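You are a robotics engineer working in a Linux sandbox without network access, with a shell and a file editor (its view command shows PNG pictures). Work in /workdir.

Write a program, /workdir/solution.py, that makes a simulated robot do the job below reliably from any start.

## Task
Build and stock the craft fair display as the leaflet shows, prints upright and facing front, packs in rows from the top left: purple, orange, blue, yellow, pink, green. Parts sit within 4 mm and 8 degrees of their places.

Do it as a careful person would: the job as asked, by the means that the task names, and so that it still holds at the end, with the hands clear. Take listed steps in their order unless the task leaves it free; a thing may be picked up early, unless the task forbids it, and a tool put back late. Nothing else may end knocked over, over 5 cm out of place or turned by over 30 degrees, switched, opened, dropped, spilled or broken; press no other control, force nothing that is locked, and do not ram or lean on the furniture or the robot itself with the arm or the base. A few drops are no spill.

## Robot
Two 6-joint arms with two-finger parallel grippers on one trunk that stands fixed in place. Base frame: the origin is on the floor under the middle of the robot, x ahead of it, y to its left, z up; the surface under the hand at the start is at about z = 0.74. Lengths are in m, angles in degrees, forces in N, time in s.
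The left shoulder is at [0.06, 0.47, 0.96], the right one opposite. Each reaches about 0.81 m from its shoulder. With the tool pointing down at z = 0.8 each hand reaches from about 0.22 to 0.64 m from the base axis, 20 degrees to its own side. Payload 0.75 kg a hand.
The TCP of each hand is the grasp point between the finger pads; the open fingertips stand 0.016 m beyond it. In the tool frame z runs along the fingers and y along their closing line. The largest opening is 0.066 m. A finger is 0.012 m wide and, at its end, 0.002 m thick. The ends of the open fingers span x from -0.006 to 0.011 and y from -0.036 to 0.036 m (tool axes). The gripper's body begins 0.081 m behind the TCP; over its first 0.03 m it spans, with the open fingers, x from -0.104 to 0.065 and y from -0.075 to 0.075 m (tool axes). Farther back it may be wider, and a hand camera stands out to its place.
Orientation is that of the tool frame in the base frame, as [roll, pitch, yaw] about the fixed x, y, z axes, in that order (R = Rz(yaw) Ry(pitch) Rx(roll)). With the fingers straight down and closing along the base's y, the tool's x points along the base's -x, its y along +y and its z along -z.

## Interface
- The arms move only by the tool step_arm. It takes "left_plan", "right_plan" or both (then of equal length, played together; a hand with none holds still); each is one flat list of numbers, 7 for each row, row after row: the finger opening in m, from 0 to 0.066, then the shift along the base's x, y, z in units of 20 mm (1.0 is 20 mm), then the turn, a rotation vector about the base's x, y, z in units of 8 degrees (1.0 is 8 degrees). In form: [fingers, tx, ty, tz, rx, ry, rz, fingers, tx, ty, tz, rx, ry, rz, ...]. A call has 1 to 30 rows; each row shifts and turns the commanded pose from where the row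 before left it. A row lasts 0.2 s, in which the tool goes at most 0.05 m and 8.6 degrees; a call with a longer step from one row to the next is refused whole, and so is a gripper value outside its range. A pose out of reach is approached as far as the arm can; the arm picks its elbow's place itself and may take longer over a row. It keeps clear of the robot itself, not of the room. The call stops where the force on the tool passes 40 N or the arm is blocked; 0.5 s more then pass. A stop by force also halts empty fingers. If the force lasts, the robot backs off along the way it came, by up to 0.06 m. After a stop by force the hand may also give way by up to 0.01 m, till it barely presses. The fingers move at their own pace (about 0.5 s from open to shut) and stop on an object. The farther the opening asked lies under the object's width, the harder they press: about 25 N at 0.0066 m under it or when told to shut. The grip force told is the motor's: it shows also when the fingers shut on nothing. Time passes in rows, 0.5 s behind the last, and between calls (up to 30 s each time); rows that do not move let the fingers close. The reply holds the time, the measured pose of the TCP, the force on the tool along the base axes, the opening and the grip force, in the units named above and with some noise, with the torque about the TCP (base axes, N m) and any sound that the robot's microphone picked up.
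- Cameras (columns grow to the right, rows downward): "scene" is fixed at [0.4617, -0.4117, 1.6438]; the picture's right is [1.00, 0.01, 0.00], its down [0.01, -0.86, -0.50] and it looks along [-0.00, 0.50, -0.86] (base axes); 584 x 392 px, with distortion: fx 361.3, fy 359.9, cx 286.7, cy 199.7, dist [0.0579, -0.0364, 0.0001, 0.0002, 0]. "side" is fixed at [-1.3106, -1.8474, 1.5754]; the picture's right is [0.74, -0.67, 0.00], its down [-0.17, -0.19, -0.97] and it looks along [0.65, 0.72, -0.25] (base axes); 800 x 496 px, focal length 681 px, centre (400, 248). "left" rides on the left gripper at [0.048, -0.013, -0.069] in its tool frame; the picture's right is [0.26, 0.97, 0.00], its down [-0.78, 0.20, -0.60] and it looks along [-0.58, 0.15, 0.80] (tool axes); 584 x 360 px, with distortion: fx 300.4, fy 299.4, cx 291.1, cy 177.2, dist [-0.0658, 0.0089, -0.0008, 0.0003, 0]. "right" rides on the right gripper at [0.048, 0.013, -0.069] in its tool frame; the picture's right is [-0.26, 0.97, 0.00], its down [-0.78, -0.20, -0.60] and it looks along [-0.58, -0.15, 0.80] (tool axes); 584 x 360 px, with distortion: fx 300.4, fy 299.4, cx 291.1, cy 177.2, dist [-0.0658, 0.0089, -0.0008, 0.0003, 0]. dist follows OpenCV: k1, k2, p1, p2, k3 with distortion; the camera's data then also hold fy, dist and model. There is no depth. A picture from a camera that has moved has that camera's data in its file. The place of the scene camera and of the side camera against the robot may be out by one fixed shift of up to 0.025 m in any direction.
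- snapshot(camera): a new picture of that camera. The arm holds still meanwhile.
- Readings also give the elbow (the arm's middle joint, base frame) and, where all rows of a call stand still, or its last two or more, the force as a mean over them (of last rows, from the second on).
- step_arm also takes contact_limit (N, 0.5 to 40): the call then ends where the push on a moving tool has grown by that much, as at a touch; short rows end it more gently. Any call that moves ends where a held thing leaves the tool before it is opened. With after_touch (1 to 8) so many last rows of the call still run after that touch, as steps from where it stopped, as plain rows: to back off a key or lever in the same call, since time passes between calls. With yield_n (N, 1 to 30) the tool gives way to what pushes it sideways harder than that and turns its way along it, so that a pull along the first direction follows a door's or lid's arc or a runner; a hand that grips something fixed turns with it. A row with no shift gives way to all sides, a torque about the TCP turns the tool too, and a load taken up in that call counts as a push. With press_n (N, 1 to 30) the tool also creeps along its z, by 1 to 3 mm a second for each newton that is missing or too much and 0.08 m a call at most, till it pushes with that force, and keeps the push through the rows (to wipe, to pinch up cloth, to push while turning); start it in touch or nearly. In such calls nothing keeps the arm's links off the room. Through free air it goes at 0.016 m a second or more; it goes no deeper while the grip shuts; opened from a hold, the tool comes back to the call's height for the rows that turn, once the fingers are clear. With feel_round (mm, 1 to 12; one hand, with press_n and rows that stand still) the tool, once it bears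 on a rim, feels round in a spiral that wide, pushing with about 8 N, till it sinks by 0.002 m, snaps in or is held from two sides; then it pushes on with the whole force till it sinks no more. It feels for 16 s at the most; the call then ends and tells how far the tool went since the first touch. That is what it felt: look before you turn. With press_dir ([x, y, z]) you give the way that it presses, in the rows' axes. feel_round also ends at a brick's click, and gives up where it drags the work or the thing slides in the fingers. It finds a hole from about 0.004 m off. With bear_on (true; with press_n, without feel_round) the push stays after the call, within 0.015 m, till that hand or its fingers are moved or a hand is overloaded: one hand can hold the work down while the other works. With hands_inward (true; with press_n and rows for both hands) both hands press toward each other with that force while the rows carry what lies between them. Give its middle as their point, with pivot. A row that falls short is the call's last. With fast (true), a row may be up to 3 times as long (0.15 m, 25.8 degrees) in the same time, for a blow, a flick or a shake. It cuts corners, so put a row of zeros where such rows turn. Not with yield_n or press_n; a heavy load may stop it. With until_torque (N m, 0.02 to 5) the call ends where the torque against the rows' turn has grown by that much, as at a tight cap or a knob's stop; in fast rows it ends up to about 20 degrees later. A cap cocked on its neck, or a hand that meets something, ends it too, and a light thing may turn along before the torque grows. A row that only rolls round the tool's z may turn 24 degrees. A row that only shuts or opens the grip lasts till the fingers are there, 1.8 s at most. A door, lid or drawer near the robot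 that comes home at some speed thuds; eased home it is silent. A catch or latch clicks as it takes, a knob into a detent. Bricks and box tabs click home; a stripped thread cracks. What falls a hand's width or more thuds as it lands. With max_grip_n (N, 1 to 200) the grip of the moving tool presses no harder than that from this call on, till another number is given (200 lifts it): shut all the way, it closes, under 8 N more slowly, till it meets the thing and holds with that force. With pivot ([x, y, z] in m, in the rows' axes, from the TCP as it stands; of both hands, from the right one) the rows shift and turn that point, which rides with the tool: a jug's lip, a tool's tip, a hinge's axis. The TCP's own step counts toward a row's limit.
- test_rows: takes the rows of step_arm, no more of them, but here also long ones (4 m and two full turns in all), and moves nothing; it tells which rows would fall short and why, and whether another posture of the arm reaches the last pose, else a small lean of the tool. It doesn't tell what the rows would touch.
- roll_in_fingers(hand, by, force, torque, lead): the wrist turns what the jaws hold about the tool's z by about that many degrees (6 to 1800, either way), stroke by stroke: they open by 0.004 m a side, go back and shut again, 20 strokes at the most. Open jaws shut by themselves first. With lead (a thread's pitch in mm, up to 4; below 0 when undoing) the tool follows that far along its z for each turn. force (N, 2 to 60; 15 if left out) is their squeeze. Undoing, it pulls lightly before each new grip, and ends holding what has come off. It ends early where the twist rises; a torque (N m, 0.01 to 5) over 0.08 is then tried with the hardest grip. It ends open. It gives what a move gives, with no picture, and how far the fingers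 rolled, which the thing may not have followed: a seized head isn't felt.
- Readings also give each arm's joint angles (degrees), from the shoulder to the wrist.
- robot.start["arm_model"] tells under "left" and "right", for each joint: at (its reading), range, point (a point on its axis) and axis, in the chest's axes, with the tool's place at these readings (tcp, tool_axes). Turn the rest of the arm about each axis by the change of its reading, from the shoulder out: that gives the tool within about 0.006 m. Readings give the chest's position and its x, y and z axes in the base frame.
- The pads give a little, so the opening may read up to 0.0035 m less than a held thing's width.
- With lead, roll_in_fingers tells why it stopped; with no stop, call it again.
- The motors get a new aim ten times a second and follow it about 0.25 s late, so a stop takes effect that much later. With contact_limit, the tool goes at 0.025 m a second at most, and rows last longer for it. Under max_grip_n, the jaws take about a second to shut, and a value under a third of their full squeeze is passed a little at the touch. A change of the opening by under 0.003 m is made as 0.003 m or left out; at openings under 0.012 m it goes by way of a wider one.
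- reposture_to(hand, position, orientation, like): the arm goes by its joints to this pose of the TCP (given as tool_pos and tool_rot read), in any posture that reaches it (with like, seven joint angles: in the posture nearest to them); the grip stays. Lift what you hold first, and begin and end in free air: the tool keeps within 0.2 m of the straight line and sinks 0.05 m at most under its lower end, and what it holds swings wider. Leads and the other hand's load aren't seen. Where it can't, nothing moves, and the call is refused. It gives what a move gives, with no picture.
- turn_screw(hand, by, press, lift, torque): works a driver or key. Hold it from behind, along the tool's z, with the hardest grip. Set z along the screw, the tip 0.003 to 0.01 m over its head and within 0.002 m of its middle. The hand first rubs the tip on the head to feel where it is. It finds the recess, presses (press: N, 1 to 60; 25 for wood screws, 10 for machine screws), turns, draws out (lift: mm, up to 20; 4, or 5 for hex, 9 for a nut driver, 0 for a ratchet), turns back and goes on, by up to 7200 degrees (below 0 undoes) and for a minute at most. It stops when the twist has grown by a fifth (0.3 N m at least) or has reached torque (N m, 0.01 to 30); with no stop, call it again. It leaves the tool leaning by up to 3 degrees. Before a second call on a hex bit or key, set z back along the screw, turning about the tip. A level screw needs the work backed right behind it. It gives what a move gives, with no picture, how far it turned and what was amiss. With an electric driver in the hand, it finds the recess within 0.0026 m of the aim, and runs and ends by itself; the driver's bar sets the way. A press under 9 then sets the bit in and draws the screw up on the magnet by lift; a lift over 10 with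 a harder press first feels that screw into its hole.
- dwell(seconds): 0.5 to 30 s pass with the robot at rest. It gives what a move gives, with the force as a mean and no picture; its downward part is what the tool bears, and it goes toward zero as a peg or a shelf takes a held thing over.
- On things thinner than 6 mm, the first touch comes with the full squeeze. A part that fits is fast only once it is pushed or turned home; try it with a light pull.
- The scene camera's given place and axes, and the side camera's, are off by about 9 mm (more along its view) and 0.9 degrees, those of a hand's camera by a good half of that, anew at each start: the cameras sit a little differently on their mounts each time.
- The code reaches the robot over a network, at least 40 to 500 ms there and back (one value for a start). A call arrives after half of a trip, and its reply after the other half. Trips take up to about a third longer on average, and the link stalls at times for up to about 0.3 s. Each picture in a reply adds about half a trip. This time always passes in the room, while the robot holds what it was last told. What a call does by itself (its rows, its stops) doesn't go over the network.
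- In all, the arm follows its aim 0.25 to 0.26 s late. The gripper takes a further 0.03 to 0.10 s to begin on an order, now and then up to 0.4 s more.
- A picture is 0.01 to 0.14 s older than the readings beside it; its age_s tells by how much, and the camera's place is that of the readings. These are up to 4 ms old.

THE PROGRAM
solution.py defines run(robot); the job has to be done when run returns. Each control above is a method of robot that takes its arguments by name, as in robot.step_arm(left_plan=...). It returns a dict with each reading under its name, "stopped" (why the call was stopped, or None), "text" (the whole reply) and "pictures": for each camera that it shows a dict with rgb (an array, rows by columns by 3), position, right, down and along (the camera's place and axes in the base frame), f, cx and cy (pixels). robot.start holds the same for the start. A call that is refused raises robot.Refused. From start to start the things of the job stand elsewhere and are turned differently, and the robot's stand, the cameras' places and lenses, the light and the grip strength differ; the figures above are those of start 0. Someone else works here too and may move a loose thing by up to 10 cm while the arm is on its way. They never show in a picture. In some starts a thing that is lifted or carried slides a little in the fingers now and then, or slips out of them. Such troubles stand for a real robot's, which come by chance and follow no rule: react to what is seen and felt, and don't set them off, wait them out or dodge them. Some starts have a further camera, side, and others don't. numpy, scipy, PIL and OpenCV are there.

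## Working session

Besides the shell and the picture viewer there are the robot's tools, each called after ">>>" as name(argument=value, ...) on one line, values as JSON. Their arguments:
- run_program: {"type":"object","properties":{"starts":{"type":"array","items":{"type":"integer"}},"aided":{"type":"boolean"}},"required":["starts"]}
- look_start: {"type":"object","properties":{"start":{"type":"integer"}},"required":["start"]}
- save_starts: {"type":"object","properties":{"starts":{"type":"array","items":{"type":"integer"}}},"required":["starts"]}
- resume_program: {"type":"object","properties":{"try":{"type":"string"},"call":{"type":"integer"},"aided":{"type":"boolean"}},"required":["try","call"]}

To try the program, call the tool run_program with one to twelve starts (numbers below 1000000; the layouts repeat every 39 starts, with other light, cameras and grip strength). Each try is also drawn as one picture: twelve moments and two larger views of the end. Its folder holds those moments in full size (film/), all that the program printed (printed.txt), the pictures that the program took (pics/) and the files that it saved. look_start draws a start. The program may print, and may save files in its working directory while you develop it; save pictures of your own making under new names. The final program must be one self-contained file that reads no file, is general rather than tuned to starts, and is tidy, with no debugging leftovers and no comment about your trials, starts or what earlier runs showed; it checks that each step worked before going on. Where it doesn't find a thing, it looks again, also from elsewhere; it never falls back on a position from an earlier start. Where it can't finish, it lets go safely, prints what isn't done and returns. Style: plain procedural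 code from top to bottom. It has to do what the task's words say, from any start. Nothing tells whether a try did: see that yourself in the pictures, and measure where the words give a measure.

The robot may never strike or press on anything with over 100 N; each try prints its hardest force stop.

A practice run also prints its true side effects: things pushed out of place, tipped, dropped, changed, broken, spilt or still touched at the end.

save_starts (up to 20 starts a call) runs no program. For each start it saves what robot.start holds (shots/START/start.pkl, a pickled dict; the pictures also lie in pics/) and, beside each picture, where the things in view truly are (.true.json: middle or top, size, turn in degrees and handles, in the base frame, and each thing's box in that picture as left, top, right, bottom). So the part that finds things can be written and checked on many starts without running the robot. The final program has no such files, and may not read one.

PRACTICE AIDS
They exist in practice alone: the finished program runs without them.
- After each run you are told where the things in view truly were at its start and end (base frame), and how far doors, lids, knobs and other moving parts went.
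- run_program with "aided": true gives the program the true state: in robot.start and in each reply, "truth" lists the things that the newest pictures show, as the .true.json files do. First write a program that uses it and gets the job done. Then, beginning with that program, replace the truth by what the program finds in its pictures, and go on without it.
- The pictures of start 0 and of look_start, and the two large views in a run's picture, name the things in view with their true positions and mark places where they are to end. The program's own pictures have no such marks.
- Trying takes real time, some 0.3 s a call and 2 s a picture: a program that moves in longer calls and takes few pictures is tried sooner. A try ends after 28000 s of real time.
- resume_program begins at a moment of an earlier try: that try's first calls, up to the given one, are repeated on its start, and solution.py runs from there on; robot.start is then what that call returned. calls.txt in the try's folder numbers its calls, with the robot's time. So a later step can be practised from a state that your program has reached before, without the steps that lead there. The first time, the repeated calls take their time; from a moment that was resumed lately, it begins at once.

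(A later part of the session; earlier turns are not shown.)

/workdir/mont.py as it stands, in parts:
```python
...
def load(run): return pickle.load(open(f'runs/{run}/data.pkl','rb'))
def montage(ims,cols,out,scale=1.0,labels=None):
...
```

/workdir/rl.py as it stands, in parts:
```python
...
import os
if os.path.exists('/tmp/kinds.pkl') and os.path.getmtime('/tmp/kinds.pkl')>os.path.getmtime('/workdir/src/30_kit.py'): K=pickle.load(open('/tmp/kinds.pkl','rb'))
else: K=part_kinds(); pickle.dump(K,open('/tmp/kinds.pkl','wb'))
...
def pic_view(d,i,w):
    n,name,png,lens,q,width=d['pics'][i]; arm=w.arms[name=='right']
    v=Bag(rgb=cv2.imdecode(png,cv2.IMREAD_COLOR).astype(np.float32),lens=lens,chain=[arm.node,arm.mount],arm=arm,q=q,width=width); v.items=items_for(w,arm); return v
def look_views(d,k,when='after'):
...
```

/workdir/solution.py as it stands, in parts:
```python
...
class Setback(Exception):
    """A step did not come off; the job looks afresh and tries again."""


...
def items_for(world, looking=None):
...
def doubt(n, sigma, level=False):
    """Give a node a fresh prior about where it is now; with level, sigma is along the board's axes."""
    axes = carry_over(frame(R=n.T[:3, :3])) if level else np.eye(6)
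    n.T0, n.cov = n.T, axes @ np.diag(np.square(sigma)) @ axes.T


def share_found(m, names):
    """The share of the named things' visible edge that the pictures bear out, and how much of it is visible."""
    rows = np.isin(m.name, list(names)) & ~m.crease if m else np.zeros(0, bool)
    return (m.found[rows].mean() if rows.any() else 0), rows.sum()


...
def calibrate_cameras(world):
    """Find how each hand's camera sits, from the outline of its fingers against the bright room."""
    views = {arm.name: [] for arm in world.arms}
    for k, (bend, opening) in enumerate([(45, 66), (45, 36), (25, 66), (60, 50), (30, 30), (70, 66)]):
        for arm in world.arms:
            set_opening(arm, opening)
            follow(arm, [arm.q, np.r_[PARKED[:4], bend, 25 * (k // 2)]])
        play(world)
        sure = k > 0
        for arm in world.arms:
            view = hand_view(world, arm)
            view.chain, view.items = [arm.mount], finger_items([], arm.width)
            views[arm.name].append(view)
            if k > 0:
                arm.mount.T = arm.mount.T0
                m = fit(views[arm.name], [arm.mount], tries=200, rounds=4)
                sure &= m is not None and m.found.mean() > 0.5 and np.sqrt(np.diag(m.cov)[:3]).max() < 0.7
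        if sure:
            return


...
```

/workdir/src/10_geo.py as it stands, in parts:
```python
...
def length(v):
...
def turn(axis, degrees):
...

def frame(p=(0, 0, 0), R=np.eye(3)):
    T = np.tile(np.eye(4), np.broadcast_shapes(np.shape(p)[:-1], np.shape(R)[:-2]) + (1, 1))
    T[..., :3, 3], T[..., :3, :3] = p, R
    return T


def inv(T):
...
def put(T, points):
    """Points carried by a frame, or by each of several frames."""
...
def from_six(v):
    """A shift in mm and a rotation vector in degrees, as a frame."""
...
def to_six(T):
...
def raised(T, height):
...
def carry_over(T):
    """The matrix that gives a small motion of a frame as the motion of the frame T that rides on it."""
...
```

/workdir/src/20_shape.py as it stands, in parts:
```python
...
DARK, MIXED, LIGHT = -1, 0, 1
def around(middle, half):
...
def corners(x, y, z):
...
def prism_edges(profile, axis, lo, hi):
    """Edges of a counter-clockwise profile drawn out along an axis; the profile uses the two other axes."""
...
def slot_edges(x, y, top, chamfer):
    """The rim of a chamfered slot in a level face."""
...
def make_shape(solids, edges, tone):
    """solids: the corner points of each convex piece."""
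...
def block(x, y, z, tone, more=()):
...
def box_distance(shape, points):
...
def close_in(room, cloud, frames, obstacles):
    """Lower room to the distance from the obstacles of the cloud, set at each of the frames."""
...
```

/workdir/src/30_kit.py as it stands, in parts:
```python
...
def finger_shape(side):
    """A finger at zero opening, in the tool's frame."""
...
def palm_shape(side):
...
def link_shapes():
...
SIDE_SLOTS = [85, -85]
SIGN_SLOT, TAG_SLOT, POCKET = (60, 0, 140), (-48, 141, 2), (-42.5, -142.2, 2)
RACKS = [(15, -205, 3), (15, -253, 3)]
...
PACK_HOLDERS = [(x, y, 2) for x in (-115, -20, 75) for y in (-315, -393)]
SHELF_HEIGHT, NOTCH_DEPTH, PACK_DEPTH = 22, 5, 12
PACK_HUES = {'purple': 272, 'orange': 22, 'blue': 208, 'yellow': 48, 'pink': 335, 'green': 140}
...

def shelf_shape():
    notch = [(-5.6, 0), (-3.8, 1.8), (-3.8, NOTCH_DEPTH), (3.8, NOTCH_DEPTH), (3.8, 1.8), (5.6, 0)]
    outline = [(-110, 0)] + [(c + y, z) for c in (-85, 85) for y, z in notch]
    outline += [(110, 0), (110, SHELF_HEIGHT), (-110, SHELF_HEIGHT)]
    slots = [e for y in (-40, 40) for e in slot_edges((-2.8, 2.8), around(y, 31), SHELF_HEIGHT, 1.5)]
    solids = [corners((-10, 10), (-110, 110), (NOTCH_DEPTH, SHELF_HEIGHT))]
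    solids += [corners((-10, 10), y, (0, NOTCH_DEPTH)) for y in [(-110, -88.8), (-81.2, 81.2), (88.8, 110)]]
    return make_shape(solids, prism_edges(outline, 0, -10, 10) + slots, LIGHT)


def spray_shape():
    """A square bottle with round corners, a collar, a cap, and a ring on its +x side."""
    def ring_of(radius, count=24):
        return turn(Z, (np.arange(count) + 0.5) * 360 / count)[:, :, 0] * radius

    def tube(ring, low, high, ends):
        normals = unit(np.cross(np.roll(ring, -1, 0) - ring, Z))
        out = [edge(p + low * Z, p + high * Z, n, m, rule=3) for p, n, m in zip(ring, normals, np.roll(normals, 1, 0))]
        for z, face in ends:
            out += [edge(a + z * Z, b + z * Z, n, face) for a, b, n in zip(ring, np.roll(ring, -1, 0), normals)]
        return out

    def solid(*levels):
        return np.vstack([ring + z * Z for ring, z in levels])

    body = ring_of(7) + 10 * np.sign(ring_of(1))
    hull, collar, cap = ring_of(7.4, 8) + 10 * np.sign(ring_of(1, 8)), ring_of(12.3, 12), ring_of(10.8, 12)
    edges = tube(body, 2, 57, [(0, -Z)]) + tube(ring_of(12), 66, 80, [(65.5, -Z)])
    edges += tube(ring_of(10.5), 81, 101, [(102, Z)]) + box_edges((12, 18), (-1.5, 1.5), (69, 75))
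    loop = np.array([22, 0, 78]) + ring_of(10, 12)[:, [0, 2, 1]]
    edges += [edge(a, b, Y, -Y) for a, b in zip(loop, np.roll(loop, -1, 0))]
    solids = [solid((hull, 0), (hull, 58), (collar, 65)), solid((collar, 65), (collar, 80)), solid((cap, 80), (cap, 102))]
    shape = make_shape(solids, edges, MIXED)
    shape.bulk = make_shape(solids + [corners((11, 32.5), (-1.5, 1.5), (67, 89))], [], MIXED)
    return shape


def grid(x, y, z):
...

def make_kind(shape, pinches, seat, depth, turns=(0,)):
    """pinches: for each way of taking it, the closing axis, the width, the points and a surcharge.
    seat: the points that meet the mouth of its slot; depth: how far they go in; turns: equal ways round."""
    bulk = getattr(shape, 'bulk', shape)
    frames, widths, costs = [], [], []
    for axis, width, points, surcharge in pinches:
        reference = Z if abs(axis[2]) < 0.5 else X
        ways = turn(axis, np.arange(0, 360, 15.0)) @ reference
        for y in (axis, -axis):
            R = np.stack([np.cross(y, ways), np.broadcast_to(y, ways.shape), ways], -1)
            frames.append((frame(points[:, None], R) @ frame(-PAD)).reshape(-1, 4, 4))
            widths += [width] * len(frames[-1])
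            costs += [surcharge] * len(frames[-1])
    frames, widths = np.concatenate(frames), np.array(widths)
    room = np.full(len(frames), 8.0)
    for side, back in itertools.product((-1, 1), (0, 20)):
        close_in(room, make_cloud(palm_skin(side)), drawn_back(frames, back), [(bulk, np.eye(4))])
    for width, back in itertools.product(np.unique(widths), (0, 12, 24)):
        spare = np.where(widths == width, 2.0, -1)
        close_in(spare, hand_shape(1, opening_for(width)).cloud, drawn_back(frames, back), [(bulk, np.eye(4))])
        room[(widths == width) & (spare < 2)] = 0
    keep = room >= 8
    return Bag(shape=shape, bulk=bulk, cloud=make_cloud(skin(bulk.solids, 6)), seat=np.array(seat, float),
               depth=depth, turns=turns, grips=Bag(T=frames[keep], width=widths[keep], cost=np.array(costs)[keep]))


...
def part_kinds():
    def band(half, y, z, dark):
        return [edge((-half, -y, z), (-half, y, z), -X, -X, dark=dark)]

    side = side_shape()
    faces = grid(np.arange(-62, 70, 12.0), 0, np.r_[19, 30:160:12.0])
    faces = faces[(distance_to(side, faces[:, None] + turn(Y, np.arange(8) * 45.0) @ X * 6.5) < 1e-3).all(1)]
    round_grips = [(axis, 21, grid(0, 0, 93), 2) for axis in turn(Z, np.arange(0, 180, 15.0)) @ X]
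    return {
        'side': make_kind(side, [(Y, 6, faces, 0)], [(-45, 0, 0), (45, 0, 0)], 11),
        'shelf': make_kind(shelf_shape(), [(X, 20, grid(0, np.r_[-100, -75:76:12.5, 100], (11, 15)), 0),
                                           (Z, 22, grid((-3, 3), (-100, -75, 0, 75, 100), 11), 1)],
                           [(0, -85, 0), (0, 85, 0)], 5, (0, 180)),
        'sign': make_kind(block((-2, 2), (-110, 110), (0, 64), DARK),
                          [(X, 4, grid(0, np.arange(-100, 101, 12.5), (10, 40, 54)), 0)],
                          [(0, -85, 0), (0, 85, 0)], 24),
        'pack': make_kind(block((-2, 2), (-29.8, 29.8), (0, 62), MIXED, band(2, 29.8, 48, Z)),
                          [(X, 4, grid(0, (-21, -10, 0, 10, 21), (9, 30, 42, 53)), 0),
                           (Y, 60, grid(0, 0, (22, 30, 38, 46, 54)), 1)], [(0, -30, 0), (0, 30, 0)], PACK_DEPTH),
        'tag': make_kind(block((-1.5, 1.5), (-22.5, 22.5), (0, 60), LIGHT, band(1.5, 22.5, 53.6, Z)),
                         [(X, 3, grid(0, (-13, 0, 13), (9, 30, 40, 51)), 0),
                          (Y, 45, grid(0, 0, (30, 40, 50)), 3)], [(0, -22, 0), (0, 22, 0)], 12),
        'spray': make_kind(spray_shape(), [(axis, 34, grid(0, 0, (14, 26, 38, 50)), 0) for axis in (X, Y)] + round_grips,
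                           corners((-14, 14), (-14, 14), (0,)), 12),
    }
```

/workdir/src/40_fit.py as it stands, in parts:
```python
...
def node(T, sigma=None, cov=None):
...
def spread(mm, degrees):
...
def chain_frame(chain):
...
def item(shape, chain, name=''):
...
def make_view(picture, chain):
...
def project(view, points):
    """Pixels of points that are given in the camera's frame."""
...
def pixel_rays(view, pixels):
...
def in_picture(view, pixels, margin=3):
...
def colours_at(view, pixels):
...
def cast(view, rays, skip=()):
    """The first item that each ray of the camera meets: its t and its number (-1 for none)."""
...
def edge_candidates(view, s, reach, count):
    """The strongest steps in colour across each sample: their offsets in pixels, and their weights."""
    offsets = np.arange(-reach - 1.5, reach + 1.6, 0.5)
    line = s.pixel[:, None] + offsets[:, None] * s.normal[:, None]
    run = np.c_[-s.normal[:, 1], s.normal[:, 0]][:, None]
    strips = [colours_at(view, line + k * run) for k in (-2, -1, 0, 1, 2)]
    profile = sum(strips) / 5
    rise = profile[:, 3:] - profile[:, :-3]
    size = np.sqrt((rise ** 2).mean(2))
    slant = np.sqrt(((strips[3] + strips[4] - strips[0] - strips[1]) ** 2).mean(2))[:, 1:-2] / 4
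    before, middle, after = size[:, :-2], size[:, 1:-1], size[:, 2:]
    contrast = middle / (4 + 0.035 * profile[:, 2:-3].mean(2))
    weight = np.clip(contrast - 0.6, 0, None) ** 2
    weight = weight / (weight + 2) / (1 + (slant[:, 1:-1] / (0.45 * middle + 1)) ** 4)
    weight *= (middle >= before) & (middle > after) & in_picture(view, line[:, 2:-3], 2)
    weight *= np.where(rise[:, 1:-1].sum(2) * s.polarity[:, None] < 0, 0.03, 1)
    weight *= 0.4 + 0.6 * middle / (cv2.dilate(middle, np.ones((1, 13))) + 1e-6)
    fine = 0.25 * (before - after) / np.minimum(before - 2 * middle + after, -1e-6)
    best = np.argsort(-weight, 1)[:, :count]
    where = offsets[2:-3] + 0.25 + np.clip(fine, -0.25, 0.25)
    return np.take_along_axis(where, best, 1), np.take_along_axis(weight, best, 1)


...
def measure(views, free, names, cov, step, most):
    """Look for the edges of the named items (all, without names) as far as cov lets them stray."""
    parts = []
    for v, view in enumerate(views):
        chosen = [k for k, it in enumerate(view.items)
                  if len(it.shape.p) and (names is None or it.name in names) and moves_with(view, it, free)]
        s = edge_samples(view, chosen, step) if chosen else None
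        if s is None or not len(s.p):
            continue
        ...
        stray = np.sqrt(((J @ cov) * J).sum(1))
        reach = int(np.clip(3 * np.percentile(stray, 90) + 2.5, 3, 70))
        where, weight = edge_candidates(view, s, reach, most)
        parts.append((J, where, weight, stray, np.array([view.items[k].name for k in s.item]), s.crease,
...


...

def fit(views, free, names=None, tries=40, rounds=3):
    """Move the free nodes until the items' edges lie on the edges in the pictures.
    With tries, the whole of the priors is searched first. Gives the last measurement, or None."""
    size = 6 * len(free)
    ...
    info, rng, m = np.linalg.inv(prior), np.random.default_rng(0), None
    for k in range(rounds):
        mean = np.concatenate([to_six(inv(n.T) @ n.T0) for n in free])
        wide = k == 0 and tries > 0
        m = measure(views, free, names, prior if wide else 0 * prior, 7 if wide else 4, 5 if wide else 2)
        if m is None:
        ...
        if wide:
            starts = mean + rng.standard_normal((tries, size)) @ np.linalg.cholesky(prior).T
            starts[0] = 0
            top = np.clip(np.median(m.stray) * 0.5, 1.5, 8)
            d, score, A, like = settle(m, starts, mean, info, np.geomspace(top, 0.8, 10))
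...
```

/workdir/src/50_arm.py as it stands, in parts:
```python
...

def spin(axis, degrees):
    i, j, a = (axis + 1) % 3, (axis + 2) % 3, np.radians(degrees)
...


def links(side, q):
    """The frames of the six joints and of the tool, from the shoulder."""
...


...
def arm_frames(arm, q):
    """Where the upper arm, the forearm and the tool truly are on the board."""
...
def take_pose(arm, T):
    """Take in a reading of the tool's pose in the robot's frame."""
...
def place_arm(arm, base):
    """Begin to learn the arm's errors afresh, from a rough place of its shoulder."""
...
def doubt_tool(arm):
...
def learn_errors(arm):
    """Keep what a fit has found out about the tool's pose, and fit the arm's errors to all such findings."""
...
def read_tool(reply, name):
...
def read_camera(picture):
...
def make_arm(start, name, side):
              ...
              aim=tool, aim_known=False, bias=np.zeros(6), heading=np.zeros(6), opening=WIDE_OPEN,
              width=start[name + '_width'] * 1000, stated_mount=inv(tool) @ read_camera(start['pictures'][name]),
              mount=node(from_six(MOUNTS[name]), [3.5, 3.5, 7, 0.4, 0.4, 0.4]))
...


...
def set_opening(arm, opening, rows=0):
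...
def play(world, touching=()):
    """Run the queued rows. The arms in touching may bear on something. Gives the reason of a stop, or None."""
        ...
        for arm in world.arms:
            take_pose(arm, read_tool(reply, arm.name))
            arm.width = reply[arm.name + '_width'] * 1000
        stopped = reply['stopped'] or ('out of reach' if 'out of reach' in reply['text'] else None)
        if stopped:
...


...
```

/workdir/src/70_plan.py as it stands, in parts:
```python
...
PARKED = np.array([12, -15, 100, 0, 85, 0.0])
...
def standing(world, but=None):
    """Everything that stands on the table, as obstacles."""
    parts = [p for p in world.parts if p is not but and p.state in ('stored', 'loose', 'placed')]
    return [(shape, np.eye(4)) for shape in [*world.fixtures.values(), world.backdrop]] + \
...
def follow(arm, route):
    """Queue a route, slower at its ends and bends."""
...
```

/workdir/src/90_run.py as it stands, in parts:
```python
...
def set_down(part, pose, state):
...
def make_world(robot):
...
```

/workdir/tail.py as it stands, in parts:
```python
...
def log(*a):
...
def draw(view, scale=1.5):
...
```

```bash
cd /workdir; python - <<'E'
import re
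def sub(f,a,b,n=1):
    s=open(f).read(); assert s.count(a)>=1,(f,a); open(f,'w').write(s.replace(a,b) if n==0 else s.replace(a,b,n))
f='src/30_kit.py'
sub(f,"(60, 0, 140), (-48","(60, 0, 128), (-48")
sub(f,"PACK_DEPTH = 22, 5, 12","PACK_DEPTH = 22, 5, 14")
s=open(f).read(); i=s.index('def shelf_shape'); j=s.index('def spray_shape')
s=s[:i]+'''def notched_bar(half, height, depth, tone, more=()):
    """A shelf or the sign: it spans both sides, with a notch for each."""
    notch = [(-5.6, 0), (-3.8, 1.8), (-3.8, depth), (3.8, depth), (3.8, 1.8), (5.6, 0)]
    outline = [(-110, 0)] + [(c + y, z) for c in (-85, 85) for y, z in notch] + [(110, 0), (110, height), (-110, height)]
    solids = [corners((-half, half), (-110, 110), (depth, height))]
    solids += [corners((-half, half), y, (0, depth)) for y in [(-110, -88.8), (-81.2, 81.2), (88.8, 110)]]
    return make_shape(solids, prism_edges(outline, 0, -half, half) + list(more), tone)


'''+s[j:]
open(f,'w').write(s)
sub(f,"def make_kind(shape, pinches, seat, depth, turns=(0,)):","def make_kind(shape, pinches, seat, gates, turns=(0,)):")
sub(f,"seat: the points that meet the mouth of its slot; depth: how far they go in; turns: equal ways round.","seat: the points that go into its slot; gates: the heights over its place at which it may catch on a rim;\n    turns: its equal ways round.")
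sub(f,"depth=depth, turns=turns, grips=Bag(T=frames[keep], width=widths[keep], cost=np.array(costs)[keep]))","gates=gates, depth=gates[0], turns=turns,\n               grips=Bag(T=frames[keep], width=widths[keep], cost=np.array(costs)[keep]))")
s=open(f).read(); i=s.index("    round_grips = ")
s=s[:i]+'''    round_grips = [(axis, 21, grid(0, 0, 93), 2) for axis in turn(Z, np.arange(0, 180, 15.0)) @ X]
    slots = [e for y in (-40, 40) for e in slot_edges((-2.8, 2.8), around(y, 31), SHELF_HEIGHT, 1.5)]
    span, notches = np.r_[-100, -75:76:12.5, 100], [(0, -85, 0), (0, 85, 0)]
    return {
        'side': make_kind(side, [(Y, 6, faces, 0)], [(-45, 0, 0), (45, 0, 0)], [11]),
        'shelf': make_kind(notched_bar(10, SHELF_HEIGHT, NOTCH_DEPTH, LIGHT, slots),
                           [(X, 20, grid(0, span, (11, 15)), 0), (Z, 22, grid((-3, 3), (-100, -75, 0, 75, 100), 11), 1)],
                           notches, [10, NOTCH_DEPTH], (0, 180)),
        'sign': make_kind(notched_bar(2, 64, 12, DARK), [(X, 4, grid(0, span, (10, 40, 54)), 0)], notches, [36, 12]),
        'pack': make_kind(block((-2, 2), (-29.8, 29.8), (0, 62), MIXED, band(2, 29.8, 48, Z)),
                          [(X, 4, grid(0, (-21, -10, 0, 10, 21), (9, 30, 42, 53)), 0),
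                           (Y, 60, grid(0, 0, (22, 30, 38, 46, 54)), 1)], [(0, -30, 0), (0, 30, 0)], [PACK_DEPTH]),
        'tag': make_kind(block((-1.5, 1.5), (-22.5, 22.5), (0, 60), LIGHT, band(1.5, 22.5, 53.6, Z)),
                         [(X, 3, grid(0, (-13, 0, 13), (9, 30, 40, 51)), 0),
                          (Y, 45, grid(0, 0, (30, 40, 50)), 3)], [(0, -22, 0), (0, 22, 0)], [12]),
        'spray': make_kind(spray_shape(), [(axis, 34, grid(0, 0, (14, 26, 38, 50)), 0) for axis in (X, Y)] + round_grips,
                           corners((-14, 14), (-14, 14), (0,)), [12]),
    }
'''
open(f,'w').write(s)

f='src/40_fit.py'
sub(f,'''    """The strongest steps in colour across each sample: their offsets in pixels, and their weights."""
    offsets = np.arange(-reach - 1.5, reach + 1.6, 0.5)''','''    """The strongest steps in colour within reach across each sample: their offsets in pixels, and their weights."""
    offsets = np.arange(-int(np.max(reach)) - 1.5, int(np.max(reach)) + 1.6, 0.5)''')
sub(f,"    fine = 0.25 *","    weight *= np.abs(offsets[2:-3] + 0.25) <= np.reshape(reach, (-1, 1))\n    fine = 0.25 *")
sub(f,'''        reach = int(np.clip(3 * np.percentile(stray, 90) + 2.5, 3, 70))
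        where, weight = edge_candidates(view, s, reach, most)''','''        where, weight = edge_candidates(view, s, np.clip(3 * stray + 3, 3, 70), most)''')
sub(f,'''def fit(views, free, names=None, tries=40, rounds=3):
    """Move the free nodes until the items' edges lie on the edges in the pictures.
    With tries, the whole of the priors is searched first. Gives the last measurement, or None."""''','''def fit(views, free, names=None, tries=40, rounds=3, settled=()):
    """Move the free nodes until the items' edges lie on the edges in the pictures. With tries, the whole
    of the priors is searched first, but for the settled nodes. Gives the last measurement, or None."""''')
sub(f,'''    for k in range(rounds):
        mean =''','''    searched = np.repeat([all(n is not other for other in settled) for n in free], 6)
    for k in range(rounds):
        mean =''')
sub(f,"prior if wide else 0 * prior, 7","prior * np.outer(searched, searched) * wide, 7")
sub(f,'''            starts = mean + rng.standard_normal((tries, size)) @ np.linalg.cholesky(prior).T
            starts[0] = 0
            top = np.clip(np.median(m.stray) * 0.5, 1.5, 8)''','''            starts = (mean + rng.standard_normal((tries, size)) @ np.linalg.cholesky(prior).T) * searched
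            starts[0] = 0
            top = np.clip(np.sqrt((m.stray ** 2).sum() / (1 + (m.stray > 0).sum())) * 0.35, 1.5, 8)''')

f='src/50_arm.py'
sub(f,"stated_mount=inv(tool) @ read_camera(start['pictures'][name]),","stated_mounts=[],")
sub(f,"width=start[name + '_width'] * 1000, stated_mounts=[],\n              mount=","width=start[name + '_width'] * 1000, stated_mounts=[], mount=")
E
grep -n "stated_mount" -r src; grep -n "mount=" src/50_arm.py
```

```text
src/60_look.py:45:    take_pose(arm, read_camera(picture) @ inv(arm.stated_mount))
src/50_arm.py:134:              width=start[name + '_width'] * 1000, stated_mounts=[], mount=node(from_six(MOUNTS[name]), [3.5, 3.5, 7, 0.4, 0.4, 0.4]))
134:              width=start[name + '_width'] * 1000, stated_mounts=[], mount=node(from_six(MOUNTS[name]), [3.5, 3.5, 7, 0.4, 0.4, 0.4]))
```

```bash
cd /workdir; cat > src/60_look.py <<'E'

# ---------------------------------------------------------------- looking

DOUBT = {'stored': [0.6, 0.6, 0.3, 1.5, 1.5, 0.8], 'placed': [1, 1, 0.8, 2, 2, 1], 'loose': [3, 3, 1.5, 2, 2, 2.5],
         'held': [4, 0.8, 4, 1.5, 4, 1.5]}


class Setback(Exception):
    """A step did not come off; the job looks afresh and tries again."""


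def on_table(world):
    return [p for p in world.parts if p.state in ('stored', 'loose', 'placed')]


def finger_items(chain, width):
    return [item(finger_shape(k), chain + [node(frame(Y * k * width / 2))], 'finger') for k in (-1, 1)]


def table_items(world, chain=()):
    return ([item(shape, chain, name) for name, shape in world.fixtures.items()]
            + [item(p.kind.shape, [*chain, *p.chain], p.name) for p in on_table(world)])


def arm_items(world, looking=None):
    items = []
    for arm in world.arms:
        items += finger_items([arm.node], arm.width)
        items += [item(shape, [node(F)], 'arm') for shape, F in zip(link_shapes(), arm_frames(arm, arm.q))]
        if arm is not looking:
            items.append(item(palm_shape(arm.side), [arm.node], 'arm'))
        if arm.part:
            items.append(item(arm.part.kind.shape, arm.part.chain, arm.part.name))
    return items


def frozen(view, items):
    """The view with its camera, and these items, held as they are now."""
    return Bag(rgb=view.rgb, lens=view.lens, chain=[node(chain_frame(view.chain))],
               arms=[item(it.shape, [node(chain_frame(it.chain))], 'arm') for it in items])


def known_names(world):
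    return set(world.fixtures) | {p.name for p in world.parts if p.state in ('stored', 'placed')}


def doubt(n, sigma, level=False):
    """Give a node a fresh prior about where it is now; with level, sigma is along the board's axes."""
    axes = carry_over(frame(R=n.T[:3, :3])) if level else np.eye(6)
    n.T0, n.cov = n.T, axes @ np.diag(np.square(sigma)) @ axes.T


def share_found(m, names):
    """The share of the named things' visible edge that the pictures bear out, and how much of it is visible."""
    rows = np.isin(m.name, list(names)) & ~m.crease if m else np.zeros(0, bool)
    return (m.found[rows].mean() if rows.any() else 0), rows.sum()


def evidence(m, part):
    """How much more of the part's edge is borne out than would be by chance."""
    return (m.found[m.name == part.name] - 0.55).sum() if m else -np.inf


def sees(m, part, least=0.6):
    share, amount = share_found(m, [part.name])
    return share > least and amount >= 12


def refutes(m, part):
    share, amount = share_found(m, [part.name])
    return share < 0.4 and amount >= 25


def hand_view(world, arm):
    picture = world.robot.snapshot(camera=arm.name)['pictures'][arm.name]
    camera = read_camera(picture)
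    arm.stated_mounts.append(to_six(inv(arm.reading) @ camera))
    take_pose(arm, camera @ inv(from_six(np.median(arm.stated_mounts, 0))))
    arm.plan = [arm.q]
    return make_view(picture, [arm.node, arm.mount])


def seek(views, part, tools, known, tries):
    """Search for the part near where it is thought to be, and farther off if it isn't plainly there."""
    free, best = [*tools, part.node], None
    first, cov = [n.T for n in free], part.node.cov
    for widen in (1, 2.5):
        for n, T in zip(free, first):
            n.T = T
        part.node.cov = cov * widen ** 2
        m = fit(views, free, known | {part.name}, int(tries * widen), 3, tools)
        if best is None or evidence(m, part) > evidence(best[0], part) + 8:
            best = m, [n.T for n in free], part.node.cov
        if sees(m, part, 0.8) or tries < 100:
            break
    for n, T in zip(free, best[1]):
        n.T = T
    part.node.cov = best[2]


def look(world, arms, parts=(), tries=30, touching=()):
    """Take a picture with each arm, and fit these arms and the parts to it, the first part most thoroughly.
    Gives the measurement, or None if the pictures don't show what is known to be there."""
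    views = [hand_view(world, arm) for arm in arms]
    for view, arm in zip(views, arms):
        view.items = table_items(world) + arm_items(world, arm)
    for p in parts:
        doubt(p.node, DOUBT[p.state], level=p.state != 'held')
    carriers = [arm for arm in world.arms if any(arm is a for a in arms) or any(arm.part is p for p in parts)]
    for arm in carriers:
        doubt_tool(arm)
        if any(arm is a for a in touching):
            arm.node.cov = arm.node.cov + np.diag(np.square(spread(1.5, 0.4)))
    tools, names = [arm.node for arm in carriers], {p.name for p in parts}
    known, free = known_names(world) - names, tools + [p.node for p in parts]
    fit(views, tools, known, tries, 2)
    for p in reversed(parts):
        seek(views, p, tools, known, 200 if p is parts[0] else 30)
    m = fit(views, free, known | names | {p.name for p in on_table(world)}, 0)
    share, amount = share_found(m, known)
    if m is None or (share < 0.55 and amount > 40):
        for n in free:
            n.T, n.post = n.T0, n.cov
        return None
    for arm in carriers:
        if all(arm is not a for a in touching):
            learn_errors(arm)
    m.views = [frozen(view, arm_items(world, arm)) for view, arm in zip(views, arms)]
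    return m


def calibrate_cameras(world):
    """Find how each hand's camera sits, from the outline of its fingers against the bright room."""
    views = {arm.name: [] for arm in world.arms}
    for k, (bend, opening) in enumerate([(45, 66), (45, 36), (25, 66), (60, 50), (30, 30), (70, 66)]):
        for arm in world.arms:
            set_opening(arm, opening)
            follow(arm, [arm.q, np.r_[PARKED[:4], bend, 25 * (k // 2)]])
        play(world)
        sure = k > 0
        for arm in world.arms:
            view = hand_view(world, arm)
            view.chain, view.items = [arm.mount], finger_items([], arm.width)
            views[arm.name].append(view)
            if k > 0:
                arm.mount.T = arm.mount.T0
                m = fit(views[arm.name], [arm.mount], tries=200, rounds=4)
                sure &= m is not None and m.found.mean() > 0.5 and np.sqrt(np.diag(m.cov)[:3]).max() < 0.7
        if sure:
            return


# ---------------------------------------------------------------- finding the board and the loose parts

MAT_HEIGHT = 748
CELL, FIELD = 3.0, ((-260, 280), (-570, 570))


def cells(x, y, step):
    return np.stack(np.meshgrid(np.arange(*x, step), np.arange(*y, step), 0.0, indexing='ij'), -1)[:, :, 0]


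def survey_view(view):
    """Note for each second pixel which known item it shows, and how far off that is."""
    h, w = view.rgb.shape[:2]
    pixels = np.stack(np.meshgrid(np.arange(0, w, 2), np.arange(0, h, 2)), -1)
    depth, which = cast(view, pixel_rays(view, pixels))
    view.depth = cv2.erode(np.minimum(depth, 1e4).astype(np.float32).reshape(pixels.shape[:2]), np.ones((3, 3)))
    view.shows = np.array([it.name for it in view.items] + [''])[which].reshape(pixels.shape[:2])


def laid_out(view, points):
    """The colours at a grid of points, and which of them are in plain view."""
    local = put(inv(chain_frame(view.chain)), points)
    pixels = project(view, local).astype(np.float32)
    depth = cv2.remap(view.depth, pixels / 2, None, cv2.INTER_NEAREST)
    return colours_at(view, pixels), in_picture(view, pixels) & (local[..., 2] > 20) & (local[..., 2] < depth + 6)


def peaks(score, count, apart):
    """The rows and columns of the highest peaks of a map."""
    tops = np.argwhere(score >= cv2.dilate(score, np.ones((apart, apart))))
    return tops[np.argsort(-score[tuple(tops.T)])[:count]]


def scene_view(world, picture):
    """A picture of the scene camera, in the robot's frame."""
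    for arm in world.arms:
        place_arm(arm, arm.shoulder)
    return frozen(make_view(picture, [node(read_camera(picture))]), arm_items(world))


def find_board(world, views):
    """Find the mat and the base in the scene camera's pictures, and tell the arms where they stand."""
    step, stated, total, count = 5, chain_frame(views[0].chain), 0, 1e-6
    area, patch = cells((50, 900), (-650, 850), step) + MAT_HEIGHT * Z, cells((-250, 250), (-500, 500), step)
    for view in views:
        view.chain, view.items = [node(stated)], view.arms
        survey_view(view)
        colours, plain = laid_out(view, area)
        bright = colours.mean(2) / np.percentile(colours.mean(2)[plain], 75)
        total, count = total + (np.clip(bright, 0.3, 0.8) - 0.55) * plain, count + plain
    yaws, matches = np.arange(-12, 13, 3), []
    for yaw in yaws:
        local = patch @ turn(Z, yaw)
        off_mat, off_base = box_distance(world.fixtures['mat'], local - Z), box_distance(world.fixtures['base'], local + Z)
        pattern = np.where(off_mat > 0, 1.0 * (off_mat < 30), -0.5) + 1.5 * (off_base == 0)
        matches.append(cv2.matchTemplate((total / count).astype(np.float32), pattern.astype(np.float32), cv2.TM_CCORR))
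    best = 0.5, None
    for i, j in peaks(np.max(matches, 0), 4, 9):
        camera = node(stated, [9, 9, 16, 1, 1, 1])
        board = node(frame(area[i, j] - patch[0, 0], turn(Z, yaws[np.array(matches)[:, i, j].argmax()])), [10, 10, 1, 0.1, 0.1, 2])
        for view in views:
            view.chain, view.items = [camera], view.arms + table_items(world, [board])
        share = share_found(fit(views, [camera, board], known_names(world), 200, 4), ['mat', 'base'])[0]
        if share > best[0]:
            best = share, board.T
        if share > 0.75:
            break
    for arm in world.arms if best[1] is not None else ():
        place_arm(arm, inv(best[1]) @ arm.shoulder)
    return best[1] is not None


def furnish(world, views):
    for view in views:
        view.items = table_items(world) + view.arms


def ground_under(world, points):
    """The height of the table, the mat or the base under the points."""
    over = [box_distance(world.fixtures[name], points * [1, 1, 0] + z * Z) == 0 for name, z in (('base', 1), ('mat', -1))]
    return np.select(over, [14, 0], -8)


def hue_and_strength(view, colours):
    """Hue in degrees and strength of colours, as they would be in white light."""
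    white = np.median(view.rgb[::2, ::2][view.shows == 'table'], 0) if (view.shows == 'table').sum() > 200 else np.ones(3)
    hsv = cv2.cvtColor((colours / white * white.mean()).reshape(-1, 1, 3).astype(np.float32), cv2.COLOR_RGB2HSV)
    hsv = hsv.reshape(colours.shape)
    return hsv[..., 0], hsv[..., 1] * np.clip((hsv[..., 2] - 50) / 40, 0, 1)


def likeness(view, colours, hue):
    found, strength = hue_and_strength(view, colours)
    return np.exp(-(((found - hue + 180) % 360 - 180) / 22) ** 2) * np.clip(strength / 0.3, 0, 1) ** 2


def colour_votes(views, part):
    """How much of each of the packs' colours the part shows."""
    votes = np.full(len(PACK_HUES), 0.1)
    for view in views:
        colours = view.rgb[::2, ::2][view.shows == part.name]
        if len(colours):
            votes += [likeness(view, colours, hue).sum() for hue in PACK_HUES.values()]
    return votes / votes.sum()


def outline_guesses(world, views, kind, rest, count):
    """Poses at which the pictures show an outline like that of the part's top, when it lies turned by rest."""
    low = put(rest, np.vstack(kind.shape.solids))[:, 2].min()
    rest = raised(rest, -low) @ np.eye(4)
    rest[:2, 3] -= put(rest, kind.shape.centre)[:2]
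    points, along = put(rest, kind.shape.p), kind.shape.along @ rest[:3, :3].T
    top = (points[:, 2] > points[:, 2].max() - 0.5) & (np.abs(along[:, 2]) < 0.1)
    area = cells(*FIELD, CELL)
    area[..., 2] = ground_under(world, area)
    total, weight = 0, 1.0
    for view in views:
        colours, plain = laid_out(view, area + points[:, 2].max() * Z)
        gx, gy = (cv2.Sobel(np.log(colours + 40), cv2.CV_32F, *d) / 4 for d in ((0, 1), (1, 0)))
        slope = ((gx + 1j * gy) ** 2).mean(2)
        plain = cv2.erode(plain.astype(np.uint8), np.ones((3, 3)))
        total, weight = total + plain * slope / (np.abs(slope) + 0.1 ** 2), weight + plain
    field = cv2.GaussianBlur(np.dstack([(total / weight).real, (total / weight).imag]).astype(np.float32), (0, 0), 0.8)
    half, yaws, matches = int(kind.shape.radius / CELL) + 2, np.arange(0, 360, 2.0), []
    field = cv2.copyMakeBorder(field, *[half] * 4, cv2.BORDER_CONSTANT)
    for R in turn(Z, yaws):
        across = -((along[top] @ R.T) @ [1, 1j, 0]) ** 2
        pattern = np.zeros((2 * half + 1, 2 * half + 1, 2), np.float32)
        np.add.at(pattern, tuple(np.round((points[top] @ R.T)[:, :2] / CELL + half).astype(int).T), np.c_[across.real, across.imag])
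        matches.append(cv2.matchTemplate(field, pattern, cv2.TM_CCORR))
    best, way = np.max(matches, 0), np.argmax(matches, 0)
    return [frame(area[i, j], turn(Z, yaws[way[i, j]])) @ rest for i, j in peaks(best, count, 7)]


def spray_guesses(world, views, rest, count):
    """Poses at which the pictures show purple where the spray's collar and cap would be."""
    rest = raised(rest, -put(rest, corners((-17, 17), (-17, 17), (0, 58)))[:, 2].min())
    rest[:2, 3] -= put(rest, 84 * Z)[:2]
    area = cells(*FIELD, CELL)
    area[..., 2] = ground_under(world, area)
    total, weight = 0, 1.0
    for view in views:
        colours, plain = laid_out(view, area + put(rest, 84 * Z))
        pixels = project(view, put(inv(chain_frame(view.chain)), area + put(rest, 84 * Z))).astype(np.float32)
        bare = cv2.remap(np.isin(view.shows, [*world.fixtures, '']).astype(np.uint8), pixels / 2, None, cv2.INTER_NEAREST)
        total, weight = total + likeness(view, colours, PACK_HUES['purple']) * plain * bare, weight + plain * bare
    score = cv2.GaussianBlur((total / weight).astype(np.float32), (0, 0), 3)
    return [frame(area[i, j], R) @ rest for i, j in peaks(score, count, 15) if score[i, j] > 0.08
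            for R in turn(Z, np.arange(0, 360, 22.5))]


def try_pose(world, views, part, pose, state='loose'):
    """Fit the part to the views from a guess. Gives the evidence for it, whether that suffices, and the pose."""
    set_down(part, pose, state)
    doubt(part.node, [3, 3, 2.5, 3, 3, 4] if state == 'loose' else DOUBT[state], level=True)
    furnish(world, views)
    m = fit(views, [part.node], {part.name}, 30)
    part.state = 'missing'
    return evidence(m, part), sees(m, part, 0.65) and evidence(m, part) > 12, part.node.T, state


def stands_free(world, part, pose):
    room = np.array([5.0])
    close_in(room, part.kind.cloud, raised(pose, 5)[None], standing(world, part))
    return room[0] > -2.5


def find_parts(world, views):
    """Search the views for the missing parts."""
    for sort, kind in world.kinds.items():
        missing = [p for p in world.parts if p.sort == sort and p.state == 'missing']
        for rest in kind.rests if missing else ():
            furnish(world, views)
            for view in views:
                survey_view(view)
            count = 3 + 3 * len(missing)
            guesses = spray_guesses(world, views, rest, 2) if sort == 'spray' else outline_guesses(world, views, kind, rest, count)
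            found = [try_pose(world, views, missing[0], pose) for pose in guesses if stands_free(world, missing[0], pose)]
            for _, enough, pose, state in sorted(found, key=lambda f: -f[0]):
                if missing and enough and stands_free(world, missing[0], pose):
                    set_down(missing.pop(0), pose, state)
            if not missing:
                break
E
python - <<'E'
def sub(f,a,b,n=1):
    s=open(f).read(); assert s.count(a)>=1,(f,a); open(f,'w').write(s.replace(a,b) if n==0 else s.replace(a,b,n))
f='/workdir/src/50_arm.py'
sub(f,"stated_mounts=[], mount=","reading=tool, stated_mounts=[],\n              mount=")
sub(f,"            take_pose(arm, read_tool(reply, arm.name))\n            arm.width = reply[arm.name + '_width'] * 1000\n","            arm.reading, arm.width = read_tool(reply, arm.name), reply[arm.name + '_width'] * 1000\n            take_pose(arm, arm.reading)\n")
sub('/workdir/src/70_plan.py',"[p for p in world.parts if p is not but and p.state in ('stored', 'loose', 'placed')]","[p for p in on_table(world) if p is not but]")
E
python - <<'E'
import json,glob
for s in (6,9,21,23,27,33,38):
    d=json.load(open(glob.glob(f'/workdir/shots/{s}/pics/*scene*.true.json')[0]))
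    d=d if isinstance(d,list) else d.get('things',d)
    b=[t for t in d if t['name']=='display base'][0]['centre']
    for t in d:
        if ('shelf' in t['name'] and (t['tilt'] or t['centre'][2]<.758)) or ('spray' in t['name'] and s in(21,33)): print(s,t['name'],[round((a-c)*1000) for a,c in zip(t['centre'],[b[0],b[1],.748])],t['size'],t['yaw'],t['tilt'],t['foot_top_z'])
E
```

```text
6 slotted shelf [154, 379, 2] [0.22, 0.02, 0.022] -90.0 90 [0.74, 0.76]
9 slotted shelf [153, 269, 2] [0.22, 0.02, 0.022] 90.0 90 [0.74, 0.76]
21 purple tester spray [195, -241, 17] [0.049, 0.034, 0.102] 0.0 90 [0.74, 0.789]
23 slotted shelf [135, 312, 10] [0.22, 0.02, 0.022] 97.0 18 [0.74, 0.776]
27 slotted shelf [136, 271, 10] [0.22, 0.02, 0.022] -100.0 14 [0.74, 0.776]
33 purple tester spray [120, -47, 51] [0.049, 0.034, 0.102] 90.0 0 [0.748, 0.85]
38 slotted shelf [136, 257, 10] [0.22, 0.02, 0.022] 79.0 14 [0.74, 0.776]
```

```bash
cd /workdir; python - <<'E'
def sub(f,a,b,n=1):
    s=open(f).read(); assert s.count(a)>=1,(f,a); open(f,'w').write(s.replace(a,b) if n==0 else s.replace(a,b,n))
f='/workdir/src/60_look.py'
sub(f,'''    doubt(part.node, [3, 3, 2.5, 3, 3, 4] if state == 'loose' else DOUBT[state], level=True)
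''','''    half = part.kind.shape.half
    doubt(part.node, np.r_[3, 3, 3, np.clip(230 / np.sqrt(half @ half - half ** 2), 2, 12)] if state == 'loose' else DOUBT[state])
''')
s=open(f).read(); i=s.index("        for rest in kind.rests if missing")
s=s[:i]+'''        for rests in kind.rests:
            if not missing:
                break
            furnish(world, views)
            for view in views:
                survey_view(view)
            search, count = (spray_guesses, 2) if sort == 'spray' else (outline_guesses, 3 + 2 * len(missing))
            guesses = [pose for rest in rests for pose in search(world, views, kind, rest, count)]
            found = [try_pose(world, views, missing[0], pose) for pose in guesses if stands_free(world, missing[0], pose)]
            for _, enough, pose, state in sorted(found, key=lambda f: -f[0]):
                if missing and enough and stands_free(world, missing[0], pose):
                    set_down(missing.pop(0), pose, state)
'''
open(f,'w').write(s)
sub(f,"def spray_guesses(world, views, rest, count):","def spray_guesses(world, views, kind, rest, count):")
sub(f,"    rest = raised(rest, -low) @ np.eye(4)\n","    rest = raised(rest, -low)\n")
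f='/workdir/src/30_kit.py'
sub(f,"def make_kind(shape, pinches, seat, gates, turns=(0,)):","def make_kind(shape, pinches, seat, gates, rests, turns=(0,)):")
sub(f,"    turns: its equal ways round.","    rests: the ways in which it can lie on the table, in groups, the likelier first; turns: its equal ways round.")
sub(f,"gates=gates, depth=gates[0], turns=turns,","gates=gates, depth=gates[0], rests=rests, turns=turns,")
sub(f,"    return {\n        'side'","    flat, upright = [spin(1, 90), spin(1, -90)], [np.eye(4)]\n    return {\n        'side'")
sub(f,"(45, 0, 0)], [11]),","(45, 0, 0)], [11], [[spin(0, 90), spin(0, -90)]]),")
sub(f,"[10, NOTCH_DEPTH], (0, 180))","[10, NOTCH_DEPTH], [[spin(1, a) for a in (0, 90, 180)]], (0, 180))")
sub(f,"notches, [36, 12]),","notches, [36, 12], [flat]),")
sub(f,"[PACK_DEPTH]),","[PACK_DEPTH], [flat]),")
sub(f,"(0, 22, 0)], [12]),","(0, 22, 0)], [12], [flat]),")
sub(f,"(0,)), [12]),","(0,)), [12], [upright, [spin(1, -90), spin(0, 90), spin(0, -90)]]),")
s=open('/workdir/src/50_arm.py').read(); i=s.index('def spin('); j=s.index('def links(')
sp=s[i:j]; open('/workdir/src/50_arm.py','w').write(s[:i]+s[j:])
sub('/workdir/src/10_geo.py','def frame(',sp+'def frame(')
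sub('/workdir/rl.py',"v.items=items_for(w,arm)","v.items=table_items(w)+arm_items(w,arm)")
E
cat > d4.py <<'E'
exec(open('rl.py').read())
# board finding on the start pictures
for s in eval(sys.argv[1]):
    st=pickle.load(open(f'shots/{s}/start.pkl','rb')); w=make_world(Bag(start=st)); t=time.time()
    d=json.load(open(glob.glob(f'/workdir/shots/{s}/pics/*scene*.true.json')[0])); d=d if isinstance(d,list) else d.get('things',d)
    b=[t for t in d if t['name']=='display base']; b=np.array(b[0]['centre'])*1000 if b else np.zeros(3)
    v=scene_view(w,st['pictures']['scene']); ok=find_board(w,[v]); a=w.arms[0]
    m=fit([v],[v.chain[0]],known_names(w),0)
    print(s,ok,(to_six(a.shoulder@inv(a.base))-[b[0],b[1],748,0,0,0]).round(1),'%.2f/%d'%share_found(m,['mat','base']),'%.1fs'%(time.time()-t))
E
OMP_NUM_THREADS=1 python d4.py 'range(39)'
```

```text
0 True [23.8 11.3  0.1 -0.  -0.  -0.9] 0.86/221 0.3s
1 True [-1.6 69.1 -0.   0.  -0.  -0. ] 0.95/178 0.2s
2 True [-10.    8.4   0.1  -0.    0.    0.5] 0.87/97 0.3s
3 True [-5.  -1.  -0.   0.   0.   0.2] 1.00/129 0.2s
4 True [15.5  9.9  0.1 -0.  -0.  -1.7] 0.76/67 0.3s
5 True [20.8 26.   0.   0.  -0.  -0.2] 0.34/105 0.5s
6 True [19.   2.9  0.1 -0.  -0.  -0.6] 0.95/127 0.2s
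7 True [12.1 -1.5  0.2 -0.  -0.  -0.9] 0.91/225 0.3s
8 True [ 5.4 -1.9  0.1 -0.  -0.  -0.5] 0.97/71 0.3s
9 True [-0.2  6.2  0.1 -0.   0.   0.5] 0.94/65 0.2s
10 True [10.8 23.4  0.1 -0.  -0.   0.2] 0.87/165 0.3s
11 True [  8.  -15.9   0.1  -0.   -0.   -0.8] 0.77/114 0.3s
12 True [ 0.6 10.5  0.2 -0.   0.   0.1] 0.92/91 0.3s
13 True [11.1  7.3  0.  -0.  -0.   0.2] 0.91/105 0.3s
14 True [-12.3   5.3   0.1  -0.    0.    0.3] 0.84/109 0.3s
15 True [16.1 10.1  0.1 -0.  -0.  -0.7] 0.91/148 0.2s
16 True [ -1.  -15.4   0.1   0.    0.    0.1] 0.91/151 0.2s
17 True [11.9  7.6  0.1 -0.  -0.  -0.7] 0.85/173 0.3s
18 True [18.5 20.3  0.1 -0.  -0.  -0. ] 0.80/64 0.2s
19 True [ 6.   4.1  0.1 -0.   0.  -0.2] 0.92/238 0.3s
20 True [16.1 19.7  0.   0.  -0.  -0.1] 0.78/118 0.2s
21 True [16.5  6.2 -0.   0.  -0.  -1. ] 0.96/158 0.3s
22 True [32.7 20.5  0.   0.  -0.  -0.5] 0.25/79 0.5s
23 True [-6.8 32.1  0.   0.   0.  -0.3] 0.96/178 0.3s
24 True [-4.8  8.   0.   0.   0.   0.3] 0.86/129 0.2s
25 True [-10.6   8.3   0.1  -0.   -0.    1.1] 0.92/95 0.2s
26 True [-4.  11.8  0.1  0.   0.   0.5] 0.96/93 0.2s
27 True [30.1 19.6  0.1 -0.  -0.  -0.3] 0.83/76 0.3s
28 True [ 4.1 21.3  0.   0.  -0.  -0.3] 0.86/192 0.3s
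29 True [-27.1   5.3   0.1  -0.    0.    0.9] 0.95/177 0.3s
30 True [12.1 16.8  0.1 -0.   0.   0.1] 0.79/117 0.2s
31 True [-7.8 20.8  0.2 -0.  -0.  -0. ] 0.82/147 0.3s
32 True [10.7  9.5  0.1 -0.   0.   1.3] 0.85/160 0.3s
33 True [-11.8  38.8   0.1   0.   -0.    2. ] 0.77/79 0.3s
34 True [ -4.1 -10.9   0.1  -0.    0.   -0.3] 0.93/123 0.3s
35 True [19.6  7.5  0.1 -0.  -0.  -0.6] 0.81/131 0.3s
36 True [15.2  5.   0.1 -0.   0.  -0.4] 0.96/237 0.3s
37 True [-10.1  -6.6   0.1  -0.    0.    0.9] 0.99/194 0.3s
38 True [-11.7   2.3   0.1  -0.    0.    0.3] 0.81/63 0.2s
```

```bash
cd /workdir; cat > d5.py <<'E'
exec(open('rl.py').read())
ims=[]
for s in eval(sys.argv[1]):
    st=pickle.load(open(f'shots/{s}/start.pkl','rb')); w=make_world(Bag(start=st))
    d=json.load(open(glob.glob(f'/workdir/shots/{s}/pics/*scene*.true.json')[0])); d=d if isinstance(d,list) else d.get('things',d)
    print([t['centre'] for t in d if t['name']=='display base'])
    v=scene_view(w,st['pictures']['scene']); ok=find_board(w,[v]); a=w.arms[0]
    print(to_six(a.shoulder@inv(a.base)), to_six(inv(v.chain[0].T0)@v.chain[0].T))
    ims.append(draw(v,1.4,flip=False))
montage(ims,2,'v/m.png',1)
E
OMP_NUM_THREADS=1 python d5.py '[1,33]'
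```

```text
[[0.495, 0.056, 0.755]]
[493.44 125.09 748.     0.04  -0.    -0.03] [  2.75 -15.05  57.96  -0.74   0.1    0.19]
[[0.445, 0.106, 0.755]]
[433.16 144.78 748.1    0.01  -0.01   2.01] [-0.3  -5.24 47.78 -0.17 -0.55 -0.05]
```

View /workdir/v/m.png

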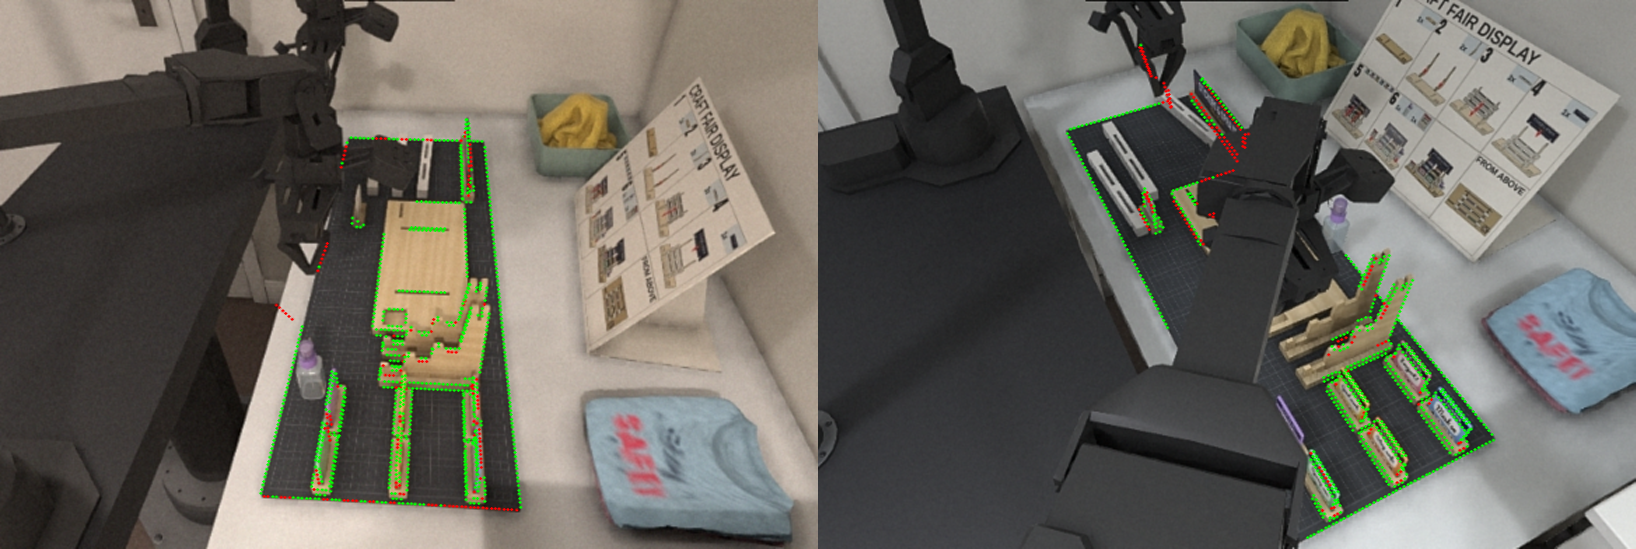

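```bash
cd /workdir; cat > d6.py <<'E'
exec(open('rl.py').read())
rows=[]
for s in range(39):
    st=pickle.load(open(f'shots/{s}/start.pkl','rb')); w=make_world(Bag(start=st))
    d=json.load(open(glob.glob(f'/workdir/shots/{s}/pics/*scene*.true.json')[0])); d=d if isinstance(d,list) else d.get('things',d)
    b=np.array([t['centre'] for t in d if t['name']=='display base'][0])*1000
    v=scene_view(w,st['pictures']['scene']); ok=find_board(w,[v]); a=w.arms[0]
    cam=v.chain[0]; board=[it for it in v.items if it.name=='mat'][0].chain[0]
    cam.cov=np.diag(np.square([100,100,100,5,5,5.])); m=fit([v],[cam],known_names(w),0,5)
    if share_found(m,['mat','base'])[0]<.6: continue
    true=frame([b[0],b[1],748])@inv(board.T)@cam.T
    e=to_six(inv(cam.T0)@true); rows.append(np.r_[e,(true-cam.T0)[:3,3]])
    if length(e[:3])>33: print(s,rows[-1].round(1),np.sqrt(np.diag(cam.post)).round(1),v.lens[0])
rows=np.array(rows); print(rows.mean(0),rows.std(0))
E
OMP_NUM_THREADS=1 python d6.py
```

```text
7 [  0.3  10.1  32.8  -0.5  -0.6  -0.6   4.   13.9 -31.1] [2.1 2.1 0.9 0.1 0.1 0.1] 358.1
12 [  0.6  19.   29.3   0.    0.7  -0.2   0.5  -0.3 -34.9] [3.  3.2 1.2 0.2 0.2 0.1] 368.2
17 [ 11.1  15.7  27.6   0.2  -0.9   0.7  13.5  -0.1 -30.8] [2.3 3.7 1.4 0.2 0.1 0.1] 527.9
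33 [  3.6  16.7  30.3  -0.2   0.7   1.6   5.5   3.5 -34.2] [1.9 3.5 1.3 0.2 0.1 0.1] 426.3
[ -0.11  12.61  15.61  -0.03  -0.03   0.06   1.08   0.51 -20.13] [7.29 7.27 9.21 0.39 0.58 0.62 6.89 7.77 8.86]
```

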